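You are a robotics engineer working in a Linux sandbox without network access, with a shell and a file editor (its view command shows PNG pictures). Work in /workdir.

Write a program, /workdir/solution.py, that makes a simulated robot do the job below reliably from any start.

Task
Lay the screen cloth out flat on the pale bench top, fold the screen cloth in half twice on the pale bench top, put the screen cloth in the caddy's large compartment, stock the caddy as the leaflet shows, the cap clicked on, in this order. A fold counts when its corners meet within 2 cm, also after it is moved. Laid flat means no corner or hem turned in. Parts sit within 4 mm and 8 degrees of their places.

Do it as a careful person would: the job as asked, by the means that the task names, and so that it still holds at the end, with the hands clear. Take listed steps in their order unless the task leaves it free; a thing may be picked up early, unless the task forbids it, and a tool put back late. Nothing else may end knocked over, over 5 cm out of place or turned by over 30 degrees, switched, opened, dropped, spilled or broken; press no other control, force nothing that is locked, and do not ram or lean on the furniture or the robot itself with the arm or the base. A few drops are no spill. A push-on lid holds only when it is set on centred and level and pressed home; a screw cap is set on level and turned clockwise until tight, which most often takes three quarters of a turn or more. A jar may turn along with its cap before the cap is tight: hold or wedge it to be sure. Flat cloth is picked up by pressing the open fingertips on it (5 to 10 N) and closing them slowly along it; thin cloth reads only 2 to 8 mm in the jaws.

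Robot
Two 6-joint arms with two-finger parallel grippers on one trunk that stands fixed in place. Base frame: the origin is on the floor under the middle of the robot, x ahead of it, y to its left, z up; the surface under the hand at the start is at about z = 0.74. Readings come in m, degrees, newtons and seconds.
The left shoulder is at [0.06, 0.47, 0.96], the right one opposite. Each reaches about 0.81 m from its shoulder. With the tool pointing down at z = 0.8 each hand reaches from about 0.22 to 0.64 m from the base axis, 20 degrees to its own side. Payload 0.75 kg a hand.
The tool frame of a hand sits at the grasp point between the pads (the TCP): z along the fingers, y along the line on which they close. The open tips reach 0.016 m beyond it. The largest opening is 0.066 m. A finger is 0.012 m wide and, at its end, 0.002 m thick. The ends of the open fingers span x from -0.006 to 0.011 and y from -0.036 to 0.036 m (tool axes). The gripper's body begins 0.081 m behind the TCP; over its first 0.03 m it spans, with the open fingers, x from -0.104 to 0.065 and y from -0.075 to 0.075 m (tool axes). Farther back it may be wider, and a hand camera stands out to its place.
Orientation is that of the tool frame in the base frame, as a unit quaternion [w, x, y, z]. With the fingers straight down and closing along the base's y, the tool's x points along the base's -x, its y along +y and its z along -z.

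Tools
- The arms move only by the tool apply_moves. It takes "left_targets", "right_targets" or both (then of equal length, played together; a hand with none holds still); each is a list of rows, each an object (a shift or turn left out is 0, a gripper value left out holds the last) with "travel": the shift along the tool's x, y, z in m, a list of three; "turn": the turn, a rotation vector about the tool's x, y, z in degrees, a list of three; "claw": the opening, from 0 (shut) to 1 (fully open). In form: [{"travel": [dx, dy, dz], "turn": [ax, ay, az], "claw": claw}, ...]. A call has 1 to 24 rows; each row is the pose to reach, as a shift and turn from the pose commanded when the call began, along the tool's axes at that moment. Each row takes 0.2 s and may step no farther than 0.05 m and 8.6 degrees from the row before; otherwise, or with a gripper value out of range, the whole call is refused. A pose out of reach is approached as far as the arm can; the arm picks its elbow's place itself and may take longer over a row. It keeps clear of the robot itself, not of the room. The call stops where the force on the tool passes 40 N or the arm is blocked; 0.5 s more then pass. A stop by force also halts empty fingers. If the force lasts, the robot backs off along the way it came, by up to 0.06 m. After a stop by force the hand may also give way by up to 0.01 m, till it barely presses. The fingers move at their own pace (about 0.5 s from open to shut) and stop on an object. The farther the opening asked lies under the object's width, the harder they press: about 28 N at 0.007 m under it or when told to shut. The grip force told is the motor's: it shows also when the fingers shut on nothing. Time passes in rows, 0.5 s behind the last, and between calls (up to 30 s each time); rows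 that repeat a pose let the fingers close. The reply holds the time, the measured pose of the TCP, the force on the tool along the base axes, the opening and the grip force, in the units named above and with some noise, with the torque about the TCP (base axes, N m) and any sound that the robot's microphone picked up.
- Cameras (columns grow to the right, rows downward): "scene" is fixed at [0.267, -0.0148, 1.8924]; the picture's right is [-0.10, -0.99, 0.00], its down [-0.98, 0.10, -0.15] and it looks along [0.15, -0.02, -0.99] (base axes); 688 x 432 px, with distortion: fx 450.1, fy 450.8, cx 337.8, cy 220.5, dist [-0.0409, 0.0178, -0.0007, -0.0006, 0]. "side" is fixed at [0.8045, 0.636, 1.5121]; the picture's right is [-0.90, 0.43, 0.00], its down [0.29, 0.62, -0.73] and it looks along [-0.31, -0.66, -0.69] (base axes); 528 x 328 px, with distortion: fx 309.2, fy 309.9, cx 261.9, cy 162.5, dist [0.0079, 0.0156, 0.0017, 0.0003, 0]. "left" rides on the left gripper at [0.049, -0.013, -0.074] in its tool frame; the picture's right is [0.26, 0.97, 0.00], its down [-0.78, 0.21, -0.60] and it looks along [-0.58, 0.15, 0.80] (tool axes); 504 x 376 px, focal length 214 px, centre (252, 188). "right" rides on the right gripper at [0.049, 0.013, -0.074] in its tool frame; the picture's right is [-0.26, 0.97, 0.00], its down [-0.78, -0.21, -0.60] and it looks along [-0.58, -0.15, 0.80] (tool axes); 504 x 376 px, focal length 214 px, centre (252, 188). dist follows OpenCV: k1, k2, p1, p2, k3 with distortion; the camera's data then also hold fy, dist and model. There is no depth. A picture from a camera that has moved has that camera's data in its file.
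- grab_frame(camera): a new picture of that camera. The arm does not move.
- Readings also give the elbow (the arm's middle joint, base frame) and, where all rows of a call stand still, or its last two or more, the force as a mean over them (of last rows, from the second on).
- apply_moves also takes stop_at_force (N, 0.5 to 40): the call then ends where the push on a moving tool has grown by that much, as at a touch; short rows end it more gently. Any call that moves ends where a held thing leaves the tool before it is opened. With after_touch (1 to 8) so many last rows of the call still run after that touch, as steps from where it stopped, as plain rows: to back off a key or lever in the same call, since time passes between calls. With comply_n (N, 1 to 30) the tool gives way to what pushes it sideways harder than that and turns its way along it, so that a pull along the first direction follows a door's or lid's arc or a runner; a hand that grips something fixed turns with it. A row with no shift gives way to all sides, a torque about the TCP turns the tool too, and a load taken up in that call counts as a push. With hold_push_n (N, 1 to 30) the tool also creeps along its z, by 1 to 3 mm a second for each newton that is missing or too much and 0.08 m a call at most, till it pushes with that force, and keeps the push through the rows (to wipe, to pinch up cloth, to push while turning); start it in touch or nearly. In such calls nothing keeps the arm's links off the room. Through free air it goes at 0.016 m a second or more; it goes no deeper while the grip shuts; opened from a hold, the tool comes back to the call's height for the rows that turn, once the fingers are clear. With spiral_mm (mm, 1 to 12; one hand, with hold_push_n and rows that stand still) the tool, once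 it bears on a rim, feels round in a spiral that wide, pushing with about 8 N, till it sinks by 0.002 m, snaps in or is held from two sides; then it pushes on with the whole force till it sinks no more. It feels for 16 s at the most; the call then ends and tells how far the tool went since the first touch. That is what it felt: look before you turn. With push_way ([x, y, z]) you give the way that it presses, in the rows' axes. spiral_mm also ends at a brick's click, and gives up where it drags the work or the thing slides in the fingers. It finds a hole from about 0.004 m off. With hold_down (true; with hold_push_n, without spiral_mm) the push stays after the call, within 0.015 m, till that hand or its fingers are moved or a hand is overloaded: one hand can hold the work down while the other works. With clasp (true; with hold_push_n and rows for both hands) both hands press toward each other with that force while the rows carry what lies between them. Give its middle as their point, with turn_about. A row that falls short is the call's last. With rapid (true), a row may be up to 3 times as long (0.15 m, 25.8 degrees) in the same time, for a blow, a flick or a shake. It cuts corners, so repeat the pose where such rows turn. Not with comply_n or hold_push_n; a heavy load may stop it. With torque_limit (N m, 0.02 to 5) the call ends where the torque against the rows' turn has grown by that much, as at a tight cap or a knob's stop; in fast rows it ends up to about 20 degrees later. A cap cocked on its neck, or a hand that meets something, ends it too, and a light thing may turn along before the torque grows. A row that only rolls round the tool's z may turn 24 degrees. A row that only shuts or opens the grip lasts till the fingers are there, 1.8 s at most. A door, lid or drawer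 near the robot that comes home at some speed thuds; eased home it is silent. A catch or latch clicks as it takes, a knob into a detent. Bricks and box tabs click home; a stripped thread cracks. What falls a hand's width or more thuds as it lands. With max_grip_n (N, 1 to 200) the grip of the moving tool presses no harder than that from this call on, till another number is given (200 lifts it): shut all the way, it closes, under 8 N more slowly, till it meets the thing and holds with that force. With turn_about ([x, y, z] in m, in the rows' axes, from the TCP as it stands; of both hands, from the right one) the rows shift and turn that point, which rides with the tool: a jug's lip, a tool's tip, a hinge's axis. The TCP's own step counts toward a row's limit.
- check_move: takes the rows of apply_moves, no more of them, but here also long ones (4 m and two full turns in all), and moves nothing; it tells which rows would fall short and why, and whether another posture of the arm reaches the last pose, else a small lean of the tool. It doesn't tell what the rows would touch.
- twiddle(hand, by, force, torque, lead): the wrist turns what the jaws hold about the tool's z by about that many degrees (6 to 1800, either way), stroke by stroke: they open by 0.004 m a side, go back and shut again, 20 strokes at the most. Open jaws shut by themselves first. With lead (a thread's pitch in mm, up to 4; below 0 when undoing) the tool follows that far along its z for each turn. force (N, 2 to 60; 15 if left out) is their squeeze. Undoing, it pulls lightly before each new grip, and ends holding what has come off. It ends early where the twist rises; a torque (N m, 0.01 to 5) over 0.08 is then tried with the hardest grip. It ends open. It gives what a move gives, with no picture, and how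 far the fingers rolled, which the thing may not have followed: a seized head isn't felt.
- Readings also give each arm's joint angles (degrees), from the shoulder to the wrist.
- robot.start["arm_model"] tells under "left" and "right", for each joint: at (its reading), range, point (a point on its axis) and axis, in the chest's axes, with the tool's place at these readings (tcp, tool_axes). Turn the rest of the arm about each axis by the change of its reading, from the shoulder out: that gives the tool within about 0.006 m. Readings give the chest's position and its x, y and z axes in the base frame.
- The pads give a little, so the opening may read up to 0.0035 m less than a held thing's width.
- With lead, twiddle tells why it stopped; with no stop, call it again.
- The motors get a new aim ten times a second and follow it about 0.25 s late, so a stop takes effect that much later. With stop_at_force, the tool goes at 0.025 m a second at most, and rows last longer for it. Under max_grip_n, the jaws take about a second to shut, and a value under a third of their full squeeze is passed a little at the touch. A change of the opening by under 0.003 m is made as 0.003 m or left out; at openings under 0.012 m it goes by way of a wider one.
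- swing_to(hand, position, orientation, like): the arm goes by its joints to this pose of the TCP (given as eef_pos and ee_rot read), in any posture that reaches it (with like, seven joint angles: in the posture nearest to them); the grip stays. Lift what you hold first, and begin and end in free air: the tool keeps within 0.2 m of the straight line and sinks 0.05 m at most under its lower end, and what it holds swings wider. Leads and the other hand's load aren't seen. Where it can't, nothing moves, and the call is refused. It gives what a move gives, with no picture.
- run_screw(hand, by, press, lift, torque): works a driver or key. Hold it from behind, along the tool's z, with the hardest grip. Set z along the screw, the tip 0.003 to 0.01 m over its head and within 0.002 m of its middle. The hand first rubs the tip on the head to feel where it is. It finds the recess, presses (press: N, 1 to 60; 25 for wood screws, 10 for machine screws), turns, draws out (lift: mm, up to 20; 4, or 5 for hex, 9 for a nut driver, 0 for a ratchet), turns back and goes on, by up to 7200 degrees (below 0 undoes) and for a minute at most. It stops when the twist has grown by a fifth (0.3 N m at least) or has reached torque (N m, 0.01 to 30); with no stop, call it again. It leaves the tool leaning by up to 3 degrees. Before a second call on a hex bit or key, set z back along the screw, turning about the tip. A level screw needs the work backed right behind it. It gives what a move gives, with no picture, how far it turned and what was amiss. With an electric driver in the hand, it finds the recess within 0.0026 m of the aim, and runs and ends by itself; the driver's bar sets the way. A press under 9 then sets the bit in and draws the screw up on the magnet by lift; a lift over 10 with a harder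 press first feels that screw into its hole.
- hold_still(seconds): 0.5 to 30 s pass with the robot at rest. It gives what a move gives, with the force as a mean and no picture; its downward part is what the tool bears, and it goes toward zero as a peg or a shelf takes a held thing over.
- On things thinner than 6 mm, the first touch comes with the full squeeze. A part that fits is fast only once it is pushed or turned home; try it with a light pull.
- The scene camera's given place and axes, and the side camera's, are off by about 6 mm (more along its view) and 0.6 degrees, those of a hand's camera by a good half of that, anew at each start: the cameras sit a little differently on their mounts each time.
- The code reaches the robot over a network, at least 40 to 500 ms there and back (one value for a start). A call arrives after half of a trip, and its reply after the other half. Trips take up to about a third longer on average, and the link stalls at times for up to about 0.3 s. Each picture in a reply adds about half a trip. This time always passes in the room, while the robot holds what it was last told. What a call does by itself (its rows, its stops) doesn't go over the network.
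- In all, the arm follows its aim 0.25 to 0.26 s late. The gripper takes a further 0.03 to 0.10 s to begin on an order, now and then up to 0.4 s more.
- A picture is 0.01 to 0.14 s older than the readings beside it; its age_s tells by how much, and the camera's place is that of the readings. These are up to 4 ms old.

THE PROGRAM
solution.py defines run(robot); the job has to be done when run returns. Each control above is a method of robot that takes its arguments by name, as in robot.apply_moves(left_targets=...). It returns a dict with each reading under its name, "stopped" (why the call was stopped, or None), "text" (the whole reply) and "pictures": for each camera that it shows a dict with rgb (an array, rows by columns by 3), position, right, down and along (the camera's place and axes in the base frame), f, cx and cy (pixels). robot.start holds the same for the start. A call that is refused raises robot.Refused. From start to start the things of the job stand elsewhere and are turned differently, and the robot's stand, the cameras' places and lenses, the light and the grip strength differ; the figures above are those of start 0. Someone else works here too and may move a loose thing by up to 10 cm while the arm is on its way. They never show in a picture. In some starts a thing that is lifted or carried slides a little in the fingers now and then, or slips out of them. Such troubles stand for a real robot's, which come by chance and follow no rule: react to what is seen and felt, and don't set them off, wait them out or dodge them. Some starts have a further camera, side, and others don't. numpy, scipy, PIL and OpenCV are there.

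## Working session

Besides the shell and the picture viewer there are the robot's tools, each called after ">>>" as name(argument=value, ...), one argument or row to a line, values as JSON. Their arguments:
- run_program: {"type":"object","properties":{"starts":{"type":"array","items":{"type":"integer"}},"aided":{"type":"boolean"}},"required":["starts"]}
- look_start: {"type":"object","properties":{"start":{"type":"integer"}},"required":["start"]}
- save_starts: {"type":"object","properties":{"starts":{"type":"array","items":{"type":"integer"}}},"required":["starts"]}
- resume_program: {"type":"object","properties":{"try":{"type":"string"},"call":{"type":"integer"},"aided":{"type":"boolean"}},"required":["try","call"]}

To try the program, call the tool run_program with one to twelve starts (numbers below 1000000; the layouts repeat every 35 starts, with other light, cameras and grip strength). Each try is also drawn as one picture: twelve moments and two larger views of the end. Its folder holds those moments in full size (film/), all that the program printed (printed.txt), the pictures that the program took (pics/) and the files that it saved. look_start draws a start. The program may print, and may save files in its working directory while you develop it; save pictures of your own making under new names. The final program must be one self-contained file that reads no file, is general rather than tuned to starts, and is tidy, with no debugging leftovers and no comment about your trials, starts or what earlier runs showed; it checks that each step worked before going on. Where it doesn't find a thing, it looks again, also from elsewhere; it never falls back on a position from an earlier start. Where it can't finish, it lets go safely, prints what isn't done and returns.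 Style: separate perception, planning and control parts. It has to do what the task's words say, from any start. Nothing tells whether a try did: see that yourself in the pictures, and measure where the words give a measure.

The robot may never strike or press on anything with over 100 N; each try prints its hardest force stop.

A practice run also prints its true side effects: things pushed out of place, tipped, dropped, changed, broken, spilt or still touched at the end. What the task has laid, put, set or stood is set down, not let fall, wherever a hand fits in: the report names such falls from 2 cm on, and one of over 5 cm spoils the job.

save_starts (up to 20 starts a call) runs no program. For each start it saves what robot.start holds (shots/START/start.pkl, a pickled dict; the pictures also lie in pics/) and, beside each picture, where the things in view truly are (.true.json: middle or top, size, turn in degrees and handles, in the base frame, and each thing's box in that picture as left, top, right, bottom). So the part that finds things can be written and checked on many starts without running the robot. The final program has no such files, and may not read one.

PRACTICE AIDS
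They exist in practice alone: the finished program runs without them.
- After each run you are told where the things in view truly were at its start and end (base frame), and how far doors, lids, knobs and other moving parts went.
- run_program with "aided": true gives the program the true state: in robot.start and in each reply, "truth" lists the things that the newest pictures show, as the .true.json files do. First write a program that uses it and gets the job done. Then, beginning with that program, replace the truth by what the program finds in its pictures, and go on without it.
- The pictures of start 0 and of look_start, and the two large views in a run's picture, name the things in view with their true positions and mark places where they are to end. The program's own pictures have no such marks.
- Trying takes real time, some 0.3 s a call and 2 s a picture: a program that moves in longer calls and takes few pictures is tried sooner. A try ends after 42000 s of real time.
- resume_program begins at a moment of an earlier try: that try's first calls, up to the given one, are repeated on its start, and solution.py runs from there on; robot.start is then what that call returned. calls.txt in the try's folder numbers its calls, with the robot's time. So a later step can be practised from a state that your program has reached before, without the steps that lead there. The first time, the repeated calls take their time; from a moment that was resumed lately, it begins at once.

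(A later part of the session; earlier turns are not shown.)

View /workdir/view/a.png

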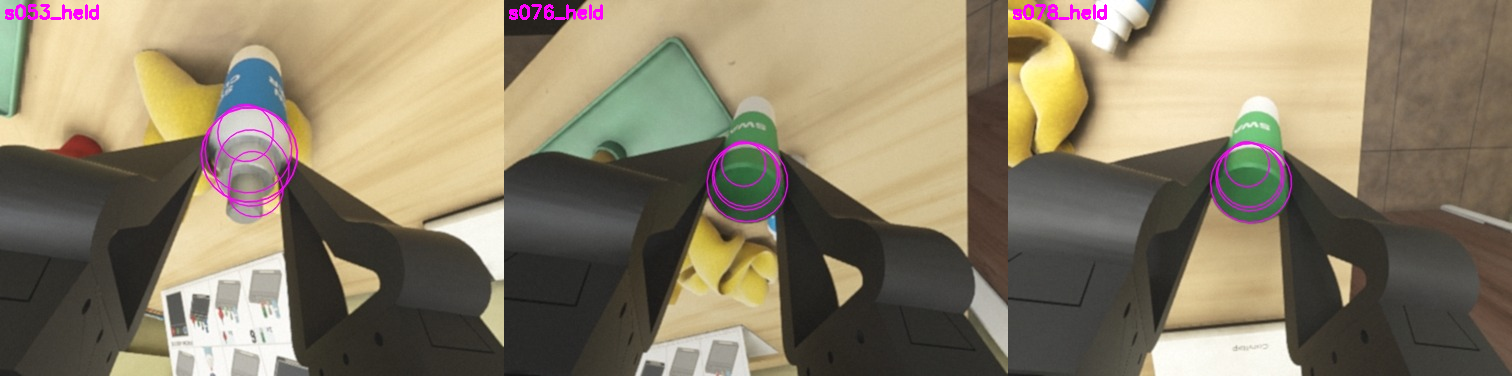

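```bash
cd /workdir; ls; ls src dev | head -120; wc -l src/*.py; ls runs 2>/dev/null | tail -5
```

```text
dev
pics
runs
shots
solution.py
src
start0
view
dev:
a1.py
a2.py
a3.py
a4.py
a5.py
a6.py
build.py
c1.py
calviews.py
data.py
dbg.py
dry.py
e1.py
e10.py
e11.py
e12.py
e13.py
e14.py
e15.py
e16.py
e17.py
e18.py
e19.py
e2.py
e20.py
e3.py
e4.py
e5.py
e6.py
e7.py
e8.py
e9.py
eg.py
f0.txt
f12.txt
fing.py
fit.py
kd.py
kin.py
lag.py
lg.sh
lib.py
m1.py
m2.py
m3.py
m4.py
m5.py
prof.py
r0.txt
r12.txt
reg.py
reg0.pkl
reg12.pkl
show.py
t1.py
t2.py
tcal.py
util.py
views0.pkl
views12.pkl
views3.pkl
x.py

src:
00_head.py
10_geometry.py
20_percept_base.py
21_calibration.py
22_cloth_view.py
23_things_view.py
24_bench.py
30_plan_base.py
31_plan_hands.py
32_plan_parts.py
50_control.py
52_part_skills.py
60_setup.py
62_part_jobs.py
    23 src/00_head.py
   283 src/10_geometry.py
    76 src/20_percept_base.py
   197 src/21_calibration.py
    91 src/22_cloth_view.py
   327 src/23_things_view.py
   126 src/24_bench.py
    90 src/30_plan_base.py
   107 src/31_plan_hands.py
   159 src/32_plan_parts.py
   256 src/50_control.py
   189 src/52_part_skills.py
    35 src/60_setup.py
   100 src/62_part_jobs.py
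  2059 total
034_start8
035_start18
035_start2
035_start26
035_start32
```

```bash
cd /workdir/src; cat 00_head.py 10_geometry.py
```

```text
"""Spread and fold the screen cloth, put it in the caddy, and stock the caddy.

The file has five parts: geometry, perception, planning, control and the job.
Lengths are in metres, angles in degrees unless a name or a comment says otherwise.
"""
import copy
import itertools
from dataclasses import dataclass, field, replace

import cv2
import numpy as np
from scipy.ndimage import map_coordinates
from scipy.optimize import brentq, least_squares, minimize
from scipy.spatial.distance import cdist
from scipy.spatial.transform import Rotation

BENCH_Z = 0.74
SIDES = ("left", "right")
UP = np.array([0.0, 0.0, 1.0])


class Trouble(Exception):
    """A step could not be done."""


# ======================================================================================
# Geometry: rotations, the arms' kinematics and the cameras
# ======================================================================================

SHOULDER = {"left": np.array([0.06, 0.47, 0.96]), "right": np.array([0.06, -0.47, 0.96])}
MIRROR = {"left": -1.0, "right": 1.0}
UPPER_ARM, FOREARM, HAND = np.array([0.06, 0.0, 0.3]), 0.3, 0.1997
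FINGERS_DOWN = np.diag([-1.0, 1.0, -1.0])
FINGERS_AHEAD = np.array([[0.0, 0.0, 1.0], [0.0, 1.0, 0.0], [-1.0, 0.0, 0.0]])
FULL_OPENING = 0.066
TIP = np.array([0.0035, 0.0, 0.0155])          # midway between the fingertips, in tool axes
CAMERA_PLACE = {"left": np.array([0.04858, -0.01287, -0.07434]),
                "right": np.array([0.04885, 0.01200, -0.07430])}
CAMERA_AXES = {"left": np.array([[0.2567, -0.7758, -0.5765], [0.9665, 0.2061, 0.1530], [0.0002, -0.5964, 0.8027]]),
               "right": np.array([[-0.2552, -0.7760, -0.5768], [0.9669, -0.2050, -0.1520], [-0.0003, -0.5965, 0.8026]])}


def rot_x(angle):
    c, s = np.cos(np.radians(angle)), np.sin(np.radians(angle))
    return np.array([[1, 0, 0], [0, c, -s], [0, s, c]])


def rot_y(angle):
    c, s = np.cos(np.radians(angle)), np.sin(np.radians(angle))
    return np.array([[c, 0, s], [0, 1, 0], [-s, 0, c]])


def rot_z(angle):
    c, s = np.cos(np.radians(angle)), np.sin(np.radians(angle))
    return np.array([[c, -s, 0], [s, c, 0], [0, 0, 1]])


def turn_matrix(vector):
    """The rotation for a rotation vector in radians."""
    return Rotation.from_rotvec(vector).as_matrix()


def turn_vector(matrix):
    """The rotation vector, in radians, of a rotation."""
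    return Rotation.from_matrix(matrix).as_rotvec()


def unit(vector):
    vector = np.asarray(vector, float)
    return vector / (np.linalg.norm(vector, axis=-1, keepdims=True) + 1e-12)


def length(vector):
    return np.linalg.norm(vector, axis=-1)


def heading(vector):
    return float(np.degrees(np.arctan2(vector[1], vector[0])))


def direction(angle):
    return np.array([np.cos(np.radians(angle)), np.sin(np.radians(angle))])


def wrap(angle, period=360.0):
    return (angle + period / 2) % period - period / 2


def at_height(point, z):
    return np.array([point[0], point[1], z])


def hand_axes(yaw, lean=0.0):
    """Tool axes with the fingers down, leaning towards the heading yaw, and closing across it."""
    return rot_z(yaw) @ rot_y(-lean) @ FINGERS_DOWN


@dataclass
class Pose:
    place: np.ndarray
    axes: np.ndarray

    def point(self, local):
        return self.place + np.asarray(local) @ self.axes.T

    def local(self, point):
        return (np.asarray(point) - self.place) @ self.axes

    def shifted(self, shift):
        return Pose(self.place + shift, self.axes)

    @property
    def tip(self):
        return self.point(TIP)

    @staticmethod
    def with_tip(tip, axes):
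        return Pose(np.asarray(tip) - axes @ TIP, axes)


@dataclass
class Solid:
    """An upright prism on the bench: a rectangle, widened all round by a radius."""
    middle: np.ndarray
    top: float
    radius: float = 0.0
    half: tuple = (0.0, 0.0)
    yaw: float = 0.0

    def beside(self, points):
        """The distance of points from the prism as seen from above."""
        off = abs((np.asarray(points)[..., :2] - self.middle[:2]) @ rot_z(self.yaw)[:2, :2]) - self.half
        return length(np.maximum(off, 0)) + np.minimum(off.max(-1), 0) - self.radius

    def distance(self, points):
        off = np.stack([self.beside(points), points[..., 2] - self.top], -1)
        return length(np.maximum(off, 0)) + np.minimum(off.max(-1), 0)

    def place(self, local):
        return self.middle[:2] + np.asarray(local) @ rot_z(self.yaw)[:2, :2].T

    def hollow(self, floor, wall=0.003):
        """An open box of this size: its floor and its four walls."""
        x, y = np.array(self.half) - wall / 2
        walls = [((x, 0), (0, y)), ((-x, 0), (0, y)), ((0, y), (x, 0)), ((0, -y), (x, 0))]
        return [replace(self, top=floor)] + [Solid(self.place(at), self.top, wall / 2, half, self.yaw) for at, half in walls]

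    def corners(self):
        return np.array([at_height(self.place(np.multiply(signs, self.half)), z)
                         for signs in itertools.product((-1, 1), repeat=2) for z in (BENCH_Z, self.top)])


def forward(side, joints):
    mirror = MIRROR[side]
    axes = rot_z(mirror * joints[0]) @ rot_y(joints[1])
    place = SHOULDER[side] + axes @ UPPER_ARM
    axes = axes @ rot_y(joints[2] - 90)
    place = place + FOREARM * axes[:, 0]
    axes = axes @ rot_x(mirror * joints[3]) @ rot_y(joints[4]) @ rot_x(mirror * joints[5])
    return Pose(place + HAND * axes[:, 0], axes @ FINGERS_AHEAD)


def inverse(side, pose):
    """Joint angles with the elbow up. Out of reach, the arm is stretched towards the pose."""
    wrist = pose.place - HAND * pose.axes[:, 2] - SHOULDER[side]
    upper = length(UPPER_ARM)
    span = np.clip(length(wrist), 0.05, upper + FOREARM - 1e-6)
    kink = np.degrees(np.arctan2(UPPER_ARM[0], UPPER_ARM[2]))
    rise = np.degrees(np.arctan2(wrist[2], length(wrist[:2])))
    at_shoulder = np.degrees(np.arccos((upper ** 2 + span ** 2 - FOREARM ** 2) / (2 * upper * span)))
    at_elbow = np.degrees(np.arccos((upper ** 2 + FOREARM ** 2 - span ** 2) / (2 * upper * FOREARM)))
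    azimuth, shoulder, elbow = heading(wrist), 90 - kink - rise - at_shoulder, 180 - at_elbow + kink
    m = (rot_z(azimuth) @ rot_y(shoulder + elbow - 90)).T @ pose.axes @ FINGERS_AHEAD.T
    roll, pitch, twist = np.degrees([np.arctan2(m[1, 0], -m[2, 0]), np.arccos(np.clip(m[0, 0], -1, 1)),
                                     np.arctan2(m[0, 1], m[0, 2])])
    mirror = MIRROR[side]
    return np.array([mirror * azimuth, shoulder, elbow, mirror * roll, pitch, mirror * twist])


@dataclass
class ArmErrors:
    """How an arm and its camera truly differ from what the motors read."""
    side: str
    values: np.ndarray = field(default_factory=lambda: np.zeros(18))
    SPREAD = np.r_[2.0, 1.0, 1.0, 4.0, 1.5, 3.0, [0.004] * 3, [0.004] * 3, [0.006] * 3, [0.5] * 3]

    def joint_errors(self, joints):
        offsets, flex = self.values[:6].copy(), self.values[15:18]
        offsets[[1, 2, 4]] += flex * gravity_levers(joints) / [0.4, 0.3, 0.2]
        return offsets

    def true_pose(self, joints):
        return forward(self.side, joints + self.joint_errors(joints)).shifted(self.values[6:9])

    def motor_angles(self, pose):
        joints = inverse(self.side, pose.shifted(-self.values[6:9]))
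        return joints - self.joint_errors(joints)

    def camera_on_hand(self):
        return Pose(CAMERA_PLACE[self.side] + self.values[9:12],
                    turn_matrix(self.values[12:15]) @ CAMERA_AXES[self.side])

    def camera_pose(self, joints):
        hand, mount = self.true_pose(joints), self.camera_on_hand()
        return Pose(hand.point(mount.place), hand.axes @ mount.axes)


def gravity_levers(joints):
    """The levers on which the arm's weight acts at the shoulder, the elbow and the wrist."""
    upper = (rot_y(joints[1]) @ UPPER_ARM)[0]
    fore = FOREARM * np.cos(np.radians(joints[1] + joints[2] - 90))
    hand = HAND * np.cos(np.radians(joints[1] + joints[2] + joints[4] - 90))
    return np.array([upper + 0.65 * fore + 0.25 * hand, fore + 0.4 * hand, hand])


class View:
    """A picture with its camera's lens and pose."""

    def __init__(self, picture):
        self.rgb = np.asarray(picture["rgb"])
        u, _, vt = np.linalg.svd(np.array([picture["right"], picture["down"], picture["along"]], float).T)
        self.pose = Pose(np.array(picture["position"], float), u @ vt)
        self.focal = np.array([picture["f"], picture.get("fy", picture["f"])], float)
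        self.centre = np.array([picture["cx"], picture["cy"]], float) - 0.5
        self.distortion = np.array(picture.get("dist", np.zeros(5)), float)
        self.hidden = np.zeros(self.rgb.shape[:2], bool)
        self.joints = None
        self.cache = {}

    def without(self, mask):
        """The same picture with more of its pixels hidden."""
        view = copy.copy(self)
        view.hidden = self.hidden | mask
        view.cache = {key: self.cache[key] for key in ("tints", "distances") if key in self.cache}
        return view

    def unmasked(self):
        view = self.without(False)
        view.hidden = np.zeros_like(self.hidden)
        return view

    def distort(self, xy):
        if not self.distortion.any():
            return xy
        k1, k2, p1, p2, k3 = self.distortion
        x, y = xy[..., 0], xy[..., 1]
        r2 = x * x + y * y
        k = 1 + r2 * (k1 + r2 * (k2 + r2 * k3))
        return np.stack([x * k + 2 * p1 * x * y + p2 * (r2 + 2 * x * x),
                         y * k + p1 * (r2 + 2 * y * y) + 2 * p2 * x * y], -1)

    def project(self, points, pose=None):
        """Pixels of points; what lies behind the camera lands far outside the picture."""
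        local = (pose or self.pose).local(points)
        xy = local[..., :2] / np.maximum(local[..., 2:], 1e-3)
        pixels = self.distort(np.clip(xy, -1.8, 1.8)) * self.focal + self.centre
        return np.where(local[..., 2:] > 0.01, pixels, -1e3)

    def rays(self, pixels):
        seen = (np.asarray(pixels, float) - self.centre) / self.focal
        xy = seen
        for _ in range(6):
            xy = xy + seen - self.distort(xy)
        return np.concatenate([xy, np.ones_like(xy[..., :1])], -1) @ self.pose.axes.T

    def on_plane(self, pixels, z=BENCH_Z):
        rays = self.rays(pixels)
        return self.pose.place + rays * (z - self.pose.place[2]) / rays[..., 2:]

    def inside(self, pixels, margin=0):
        size = np.array(self.rgb.shape[1::-1])
        return ((pixels >= margin) & (pixels <= size - 1 - margin)).all(-1)


class Grid:
    """A map of part of the bench seen from above: rows run along -x, columns along -y."""

    def __init__(self, low, high, cell):
        self.high, self.cell = np.array(high[:2], float), cell
        self.shape = tuple(np.round((self.high - low[:2]) / cell).astype(int) + 1)
        self.xy = self.place(np.stack(np.indices(self.shape), -1))

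    def place(self, index):
        return self.high - np.asarray(index) * self.cell

    def index(self, place):
        return (self.high - np.asarray(place)[..., :2]) / self.cell

    def pixels(self, view, z=BENCH_Z, pose=None):
        points = np.dstack([self.xy, np.full(self.shape, z)])
        return view.project(points, pose).astype(np.float32)

    def read(self, layer, places):
        return sample(layer, self.index(places)[..., ::-1])


def sample(image, pixels):
    """Interpolated values of a one-channel image at (column, row) positions; 0 outside."""
    pixels = np.asarray(pixels, float)
    flat = pixels.reshape(-1, 2)
    values = map_coordinates(image.astype(np.float32, copy=False), [flat[:, 1], flat[:, 0]], order=1)
    return values.reshape(pixels.shape[:-1])


def remap(image, pixels):
    return cv2.remap(image.astype(np.float32, copy=False), pixels, None, cv2.INTER_LINEAR)
```

```bash
cd /workdir/src; cat 20_percept_base.py 21_calibration.py 22_cloth_view.py
```

```text
# ======================================================================================
# Perception: colours and edges
# ======================================================================================

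def blur(image, sigma):
    return cv2.GaussianBlur(image.astype(np.float32, copy=False), (0, 0), sigma)


def disc(radius):
    size = 2 * max(int(round(radius)), 0) + 1
    return cv2.getStructuringElement(cv2.MORPH_ELLIPSE, (size, size))


def grow(mask, radius):
    return cv2.dilate(mask.astype(np.uint8), disc(radius)) > 0


def shrink(mask, radius):
    return cv2.erode(mask.astype(np.uint8), disc(radius)) > 0


def blobs(mask, smallest=1):
    """The connected parts of a mask, largest first."""
    count, labels, stats, _ = cv2.connectedComponentsWithStats(mask.astype(np.uint8))
    order = sorted(range(1, count), key=lambda i: -stats[i, cv2.CC_STAT_AREA])
    return [labels == i for i in order if stats[i, cv2.CC_STAT_AREA] >= smallest]


def log_colours(rgb, sigma):
    """log(red / green), log(green / blue) and log(green) of each pixel."""
    logs = np.log(blur(rgb, sigma) + 4)
    return np.dstack([logs[..., 0] - logs[..., 1], logs[..., 1] - logs[..., 2], logs[..., 1]])


def wood_colour(view):
    """The log colour of the bench top: the commonest pale, warm colour where the bench has to be."""
    places = view.on_plane(np.dstack(np.indices(view.rgb.shape[:2])[::-1])[::2, ::2])
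    values = log_colours(view.rgb, 1.0)[::2, ::2][(abs(places[..., :2] - [0.54, -0.12]) < [0.24, 0.54]).all(-1)]
    values = values[(values[:, 2] > np.log(90)) & (abs(values[:, 0] - 0.2) < 0.19) & (abs(values[:, 1] - 0.4) < 0.3)]
    if len(values) < 300:
        return np.array([0.18, 0.36, 5.05])
    counts, reds, blues = np.histogram2d(values[:, 0], values[:, 1], bins=[38, 30], range=[[0.01, 0.39], [0.1, 0.7]])
    i, j = np.unravel_index(blur(counts, 1.5).argmax(), counts.shape)
    near = (abs(values[:, 0] - reds[i] - 0.005) < 0.04) & (abs(values[:, 1] - blues[j] - 0.01) < 0.08)
    return np.median(values[near], axis=0)


def tints(view):
    """Log colours relative to the bench top, which takes out the light's and the camera's cast."""
    if "tints" not in view.cache:
        view.cache["tints"] = log_colours(view.rgb, 0.8) - wood_colour(view)
    return view.cache["tints"]


def wood_mask(view):
    tint = tints(view)
    mask = ((tint[..., 0] / 0.085) ** 2 + (tint[..., 1] / 0.17) ** 2 < 1) & (tint[..., 2] > -0.5)
    return grow(shrink(grow(mask, 1), 2), 1)


def find_edges(image, pixels, normals, reach):
    """Where the image rises most along each normal, within reach pixels, and by how much a pixel."""
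    steps = np.arange(-reach - 0.5, reach + 0.6, 0.5)
    slope = np.gradient(sample(image, pixels[:, None] + steps[:, None] * normals[:, None]), 0.5, axis=1)
    best = slope[:, 1:-1].argmax(1) + 1
    before, peak, after = (slope[np.arange(len(pixels)), best + k] for k in (-1, 0, 1))
    offset = steps[best] + 0.25 * np.clip((before - after) / (before - 2 * peak + after - 1e-9), -2, 2)
    return pixels + offset[:, None] * normals, np.where((peak >= before) & (peak >= after), peak, 0.0)


def normals_of(pixels, ahead):
    """Unit normals on the right-hand side of the steps from pixels to ahead, as the picture shows them."""
    along = unit(ahead - pixels)
    return np.stack([-along[..., 1], along[..., 0]], -1)


# ======================================================================================
# Perception: calibration of the arms and cameras on the grain of the bench top
# ======================================================================================

def finger_outline():
    """Points on the outline of the open fingertips in tool axes, and points just beyond them."""
    points, beyond = [], []
    for sign in (-1, 1):
        back, front = np.array([-0.0011, sign * 0.033, 0.0148]), np.array([0.0087, sign * 0.033, 0.0148])
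        edges = [(back, front - back, np.linspace(0.2, 0.8, 5)),
                 (back, np.array([0.18, 0, 1]), -np.linspace(0.002, 0.02, 8)),
                 (front + [0, sign * 0.0021, 0], np.array([0.21, sign * 0.41, -1]), np.linspace(0.002, 0.02, 8))]
        for origin, way, steps in edges:
            points += [origin + step * way for step in steps]
            beyond += [origin + step * way - sign * 1e-4 * unit(way) for step in steps]
    return np.array(points), np.array(beyond)


def see_fingers(side, views):
    """The edge pixels and normals of the open fingertips in a hand's pictures."""
    grey = blur(np.percentile([view.rgb.mean(2) for view in views], 75, axis=0), 0.8)
    points, beyond = finger_outline()
    shift = np.zeros(3)
    project = lambda places, move: views[0].project(places, Pose(CAMERA_PLACE[side] + move, CAMERA_AXES[side]))
    for reach in (20, 12, 6, 3):
        pixels = project(points, shift)
        normals = normals_of(pixels, project(beyond, shift))
        edges, strength = find_edges(grey, pixels, normals, reach)
        good = strength > 3
        misfit = lambda move: np.r_[((project(points, move) - edges) * normals).sum(1)[good], move / 0.01]
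        shift = least_squares(misfit, shift, loss="soft_l1", f_scale=reach / 6, x_scale=0.001).x
    return points[good], edges[good], normals[good]


class GrainMap:
    """The wood grain as the scene camera sees it, for telling where a hand's camera is."""
    CELL = 0.002
    BANDS = ((2.0, 10.0), (1.0, 6.0))

    def __init__(self, scene):
        self.origin = scene.pose.place
        self.grid = Grid(np.array([0.1, -0.9]), np.array([0.96, 0.66]), self.CELL)
        shade, self.valid = self.from_above(scene, self.grid, scene.pose)
        self.grain = {band: self.band_pass(shade, self.valid, (0.8 * band[0], band[1])) for band in self.BANDS}

    @staticmethod
    def from_above(view, grid, pose):
        if "grain" not in view.cache:
            view.cache["grain"] = (blur(np.log(view.rgb.astype(np.float32).sum(2) + 10), 0.6),
                                   shrink(wood_mask(view), 2).astype(np.float32))
        pixels = grid.pixels(view, pose=pose)
        return remap(view.cache["grain"][0], pixels), remap(view.cache["grain"][1], pixels) > 0.99

    @staticmethod
    def band_pass(shade, valid, band):
        weight = valid.astype(np.float32)
        fine, wide = (blur(shade * weight, sigma) / (blur(weight, sigma) + 1e-6) for sigma in band)
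        return np.clip(fine - wide, -0.05, 0.05) * weight

    def window(self, pose, radius):
        """The part of the map round what a hand's camera looks at."""
        middle = self.grid.index(pose.place + 0.08 * pose.axes[:, 2])
        low = np.clip(middle - radius / self.CELL, 0, np.array(self.grid.shape) - 40).astype(int)
        high = np.clip(middle + radius / self.CELL, low + 40, self.grid.shape).astype(int)
        return Grid(self.grid.place(high - 1), self.grid.place(low), self.CELL), np.s_[low[0]:high[0], low[1]:high[1]]

    def search(self, view, pose):
        """The camera poses, up to about ten degrees from the given one, that fit the grain best."""
        grid, part = self.window(pose, 0.3)
        halve = lambda layer: cv2.resize(layer.astype(np.float32), None, fx=0.5, fy=0.5, interpolation=cv2.INTER_AREA)
        margin, found = 14, []
        grain = cv2.copyMakeBorder(halve(self.grain[self.BANDS[0]][part]), *[margin] * 4, cv2.BORDER_CONSTANT)
        for turn in itertools.product((-4.5, 0, 4.5), (-4.5, 0, 4.5), np.arange(-10.5, 11, 3.5)):
            turn = np.radians(turn)
            guess = Pose(pose.place - 0.1 * np.cross(UP, turn), turn_matrix(turn) @ pose.axes)
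            shade, valid = self.from_above(view, grid, guess)
            patch = halve(self.band_pass(shade, valid, self.BANDS[0]))
            energy = (patch ** 2).sum() * np.maximum(cv2.matchTemplate(grain ** 2, halve(valid), cv2.TM_CCORR), 0)
            match = cv2.matchTemplate(grain, patch, cv2.TM_CCORR) / np.sqrt(energy + 1e-6)
            best = np.array(np.unravel_index(match.argmax(), match.shape)) - margin
            found.append((match.max(), guess.shifted(at_height(-2 * self.CELL * best, 0))))
        return [guess for _, guess in sorted(found, key=lambda item: -item[0])[:3]]

    def register(self, view, pose, bands=BANDS):
        """Refine a camera's pose on the grain. None if too little of the bench is in view."""
        grid, part = self.window(pose, 0.36)
        prior, first, result = np.diag([0.02 ** -2] * 3 + [0.1 ** -2] * 3), pose, None
        for band in bands:
            grain = self.grain[band][part]
            slopes = -np.dstack(np.gradient(grain)) / self.CELL
            for _ in range(7):
                shade, valid = self.from_above(view, grid, pose)
                valid &= self.valid[part]
                used = shrink(valid, 2)
                if used.sum() < 2500:
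                    return None
                known, seen = grain[used], self.band_pass(shade, valid, band)[used]
                error = seen * np.sqrt((known @ known) / (seen @ seen + 1e-12)) - known
                places = np.c_[grid.xy[used], np.full(len(known), BENCH_Z)]
                noise = 1.5 * np.median(abs(error)) + 1e-6
                weight = 1 / (noise ** 2 + error ** 2 / 4) / (8 * np.pi * band[0] ** 2)
                weight /= 1 + (length(places - pose.place) / 0.35) ** 4
                jacobian = self.sensitivity(slopes[used], places - pose.place)
                weighted = jacobian.T * weight
                hessian = weighted @ jacobian + prior
                step = 1.5 * np.linalg.solve(hessian, weighted @ error - prior @ pose_difference(pose, first))
                pose = pose_moved(pose, step)
                if length(step[:3]) < 1e-4 and length(step[3:]) < 4e-4:
                    break
            by_scene = np.linalg.solve(hessian, weighted @ self.sensitivity(slopes[used], places - self.origin))
            match = (known @ seen) / np.sqrt((known @ known) * (seen @ seen) + 1e-12)
            result = Fix(view, pose, np.linalg.inv(hessian), by_scene, match)
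        return result

    @staticmethod
    def sensitivity(slopes, rays):
        """How the grain seen along the rays changes as their camera shifts and turns."""
        by_shift = np.c_[slopes, -(slopes * rays[:, :2]).sum(1) / rays[:, 2]]
        return np.c_[by_shift, np.cross(rays, by_shift)]


@dataclass
class Fix:
    """Where a hand's camera was for one picture, as told by the grain."""
    view: View
    pose: Pose
    covariance: np.ndarray
    by_scene: np.ndarray          # how the pose depends on the scene camera's
    match: float


def pose_difference(pose, other):
    return np.r_[pose.place - other.place, turn_vector(pose.axes @ other.axes.T)]


def pose_moved(pose, step):
    return Pose(pose.place + step[:3], turn_matrix(step[3:]) @ pose.axes)


def fit_errors(errors, fixes, fingers, scene_offset):
    """Fit the arms' errors in place; return the scene camera's correction and the misfit of each fix."""
    floor = np.diag([0.0004] * 3 + [0.0008] * 3) ** 2
    whiten = {side: [np.linalg.inv(np.linalg.cholesky(fix.covariance + floor)) for fix in fixes[side]] for side in fixes}
    scene_spread, count = np.array([0.007, 0.007, 0.012, 0.011, 0.011, 0.011]), len(ArmErrors.SPREAD)

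    def arm_misfits(side, values, scene_step):
        arm = ArmErrors(side, values)
        return [w @ (pose_difference(fix.pose, arm.camera_pose(fix.view.joints)) + fix.by_scene @ scene_step)
                for fix, w in zip(fixes[side], whiten[side])]

    def misfit(x):
        parts = [(scene_offset + x[:6]) / scene_spread]
        for side, values in zip(fixes, x[6:].reshape(-1, count)):
            points, edges, normals = fingers[side]
            seen = fixes[side][0].view.project(points, ArmErrors(side, values).camera_on_hand())
            parts += arm_misfits(side, values, x[:6]) + [((seen - edges) * normals).sum(1) / 0.7, values / ArmErrors.SPREAD]
        return np.concatenate(parts)

    start = np.concatenate([np.zeros(6)] + [errors[side].values for side in fixes])
    scale = np.concatenate([scene_spread] + [ArmErrors.SPREAD] * len(fixes))
    x = least_squares(misfit, start, loss="soft_l1", f_scale=2.0, x_scale=scale, max_nfev=12).x
    for side, values in zip(fixes, x[6:].reshape(-1, count)):
        errors[side].values = values
    return x[:6], {side: length(np.array(arm_misfits(side, errors[side].values, x[:6]))) for side in fixes}


def calibrate(scene, views, errors):
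    """Correct the scene view's pose and the arms' errors from the hands' views; return the worst arm's misfit."""
    given, grain = scene.pose, GrainMap(scene)
    fingers = {side: see_fingers(side, views[side]) for side in SIDES}
    trusted = lambda fix: fix is not None and fix.match > 0.55
    for side in SIDES:
        fixes = []
        for view in views[side]:
            guess = errors[side].camera_pose(view.joints)
            guesses = grain.search(view, guess) if len(fixes) < 3 else [guess]
            tries = [fix for fix in (grain.register(view, pose) for pose in guesses) if trusted(fix)]
            if tries:
                fixes.append(max(tries, key=lambda fix: fix.match))
                if len(fixes) <= 3:
                    fit_errors(errors, {side: fixes}, fingers, np.zeros(6))
        if len(fixes) < 4:
            return np.inf
        views = {**views, side: fixes}
    fixes = views
    for round_number in range(2):
        step, misfits = fit_errors(errors, fixes, fingers, pose_difference(scene.pose, given))
        scene.pose = pose_moved(scene.pose, step)
        if round_number == 0:
            grain = GrainMap(scene)
            again = lambda side, fix: grain.register(fix.view, errors[side].camera_pose(fix.view.joints), grain.BANDS[1:])
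            fixes = {side: [new for new in (again(side, fix) for fix in fixes[side]) if trusted(new)] for side in SIDES}
            if min(len(found) for found in fixes.values()) < 4:
                return np.inf
    return max(np.median(values) for values in misfits.values())


# ======================================================================================
# Perception: the cloth's outline
# ======================================================================================

CLOTH_Z = BENCH_Z + 0.002


def yellowness(view):
    """How much less blue than the bench top each warm pixel is: 0 on the wood, up to 0.6 on the cloth."""
    if "yellow" not in view.cache:
        tint = tints(view)
        warm = (tint[..., 0] > -0.16) & (tint[..., 0] < 0.24) & (tint[..., 2] > -1.3)
        view.cache["yellow"] = (1 - np.exp(-tint[..., 1])) * warm
    return view.cache["yellow"]


def cloth_mask(view, grid, z=CLOTH_Z):
    """The cloth on a map. Its sheen makes some folds pale, so the border is set by the yellow next to it."""
    yellow = remap(yellowness(view), grid.pixels(view, z))
    pixel = (view.pose.place[2] - z) / view.focal[0] / grid.cell
    rough = yellow > 0.13
    mask = shrink(rough, 2.2 * pixel) | (rough & (yellow > 0.5 * cv2.dilate(yellow, disc(2.5 * pixel))))
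    return grow(shrink(mask, 0.002 / grid.cell), 0.002 / grid.cell), yellow


def polygon_area(points):
    x, y = points.T
    return 0.5 * float(x @ np.roll(y, -1) - y @ np.roll(x, -1))


def resampled(ring, step):
    """Evenly spaced points along a closed line."""
    ring = np.vstack([ring, ring[:1]])
    way = np.r_[0, np.cumsum(length(np.diff(ring, axis=0)))]
    marks = np.linspace(0, way[-1], max(int(way[-1] / step), 8), endpoint=False)
    return np.stack([np.interp(marks, way, ring[:, k]) for k in range(2)], -1)


class Outline:
    """The cloth's outline on the bench, anticlockwise."""
    STEP = 0.002

    def __init__(self, points):
        self.points = resampled(points if polygon_area(points) > 0 else points[::-1], self.STEP)
        self.area = polygon_area(self.points)
        moments = cv2.moments(self.points.astype(np.float32) * 1000)
        self.middle = np.array([moments["m10"], moments["m01"]]) / moments["m00"] / 1000

    def along(self, index, way):
        """The point so far along the outline from the point with that index."""
        return self.points[(index + int(round(way / self.STEP))) % len(self.points)]

    def nearest(self, point):
        return int(length(self.points - point[:2]).argmin())

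    def depth(self, points):
        """How far inside the outline each point lies; negative outside."""
        ring = (self.points * 1000).astype(np.float32)
        return np.array([cv2.pointPolygonTest(ring, (float(x), float(y)), True)
                         for x, y in np.atleast_2d(points)[:, :2] * 1000]) / 1000

    def angles(self, span):
        """The inner angle at each point, between the points span before and behind it."""
        index = np.arange(len(self.points))
        back, ahead = self.along(index, -span) - self.points, self.along(index, span) - self.points
        return np.degrees(np.arctan2(ahead[:, 0] * back[:, 1] - ahead[:, 1] * back[:, 0], (back * ahead).sum(1))) % 360

    def tips(self, span=0.03, widest=135):
        """The indices of the outline's sharp points, sharpest first."""
        angles, reach = self.angles(span), int(span / self.STEP)
        around_each = np.min([np.roll(angles, shift) for shift in range(-reach, reach + 1)], axis=0)
        return sorted(np.flatnonzero((angles <= around_each) & (angles < widest)), key=lambda i: angles[i])

    def outward(self, index, span=0.03):
        """The direction in which the outline points at a tip, or faces on an edge."""
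        chord = unit(self.points[index] - self.along(index, -span)) + unit(self.along(index, span) - self.points[index])
        return unit([chord[1], -chord[0]])


def see_cloth(view, floor_at, z=CLOTH_Z):
    """The outline of the largest yellow patch on the bench, or None."""
    grid = Grid(np.array([0.1, -0.75]), np.array([0.9, 0.65]), 0.001)
    mask, yellow = cloth_mask(view, grid, z)
    patches = [patch for patch in blobs(mask, smallest=6000)
               if np.percentile(yellow[patch], 90) > 0.25 and (floor_at(grid.xy[patch]) > 0).mean() > 0.6]
    if not patches:
        return None
    ring = max(cv2.findContours(patches[0].astype(np.uint8), cv2.RETR_EXTERNAL, cv2.CHAIN_APPROX_NONE)[0], key=len)
    return Outline(grid.place(ring[:, 0, ::-1].astype(float)))
```

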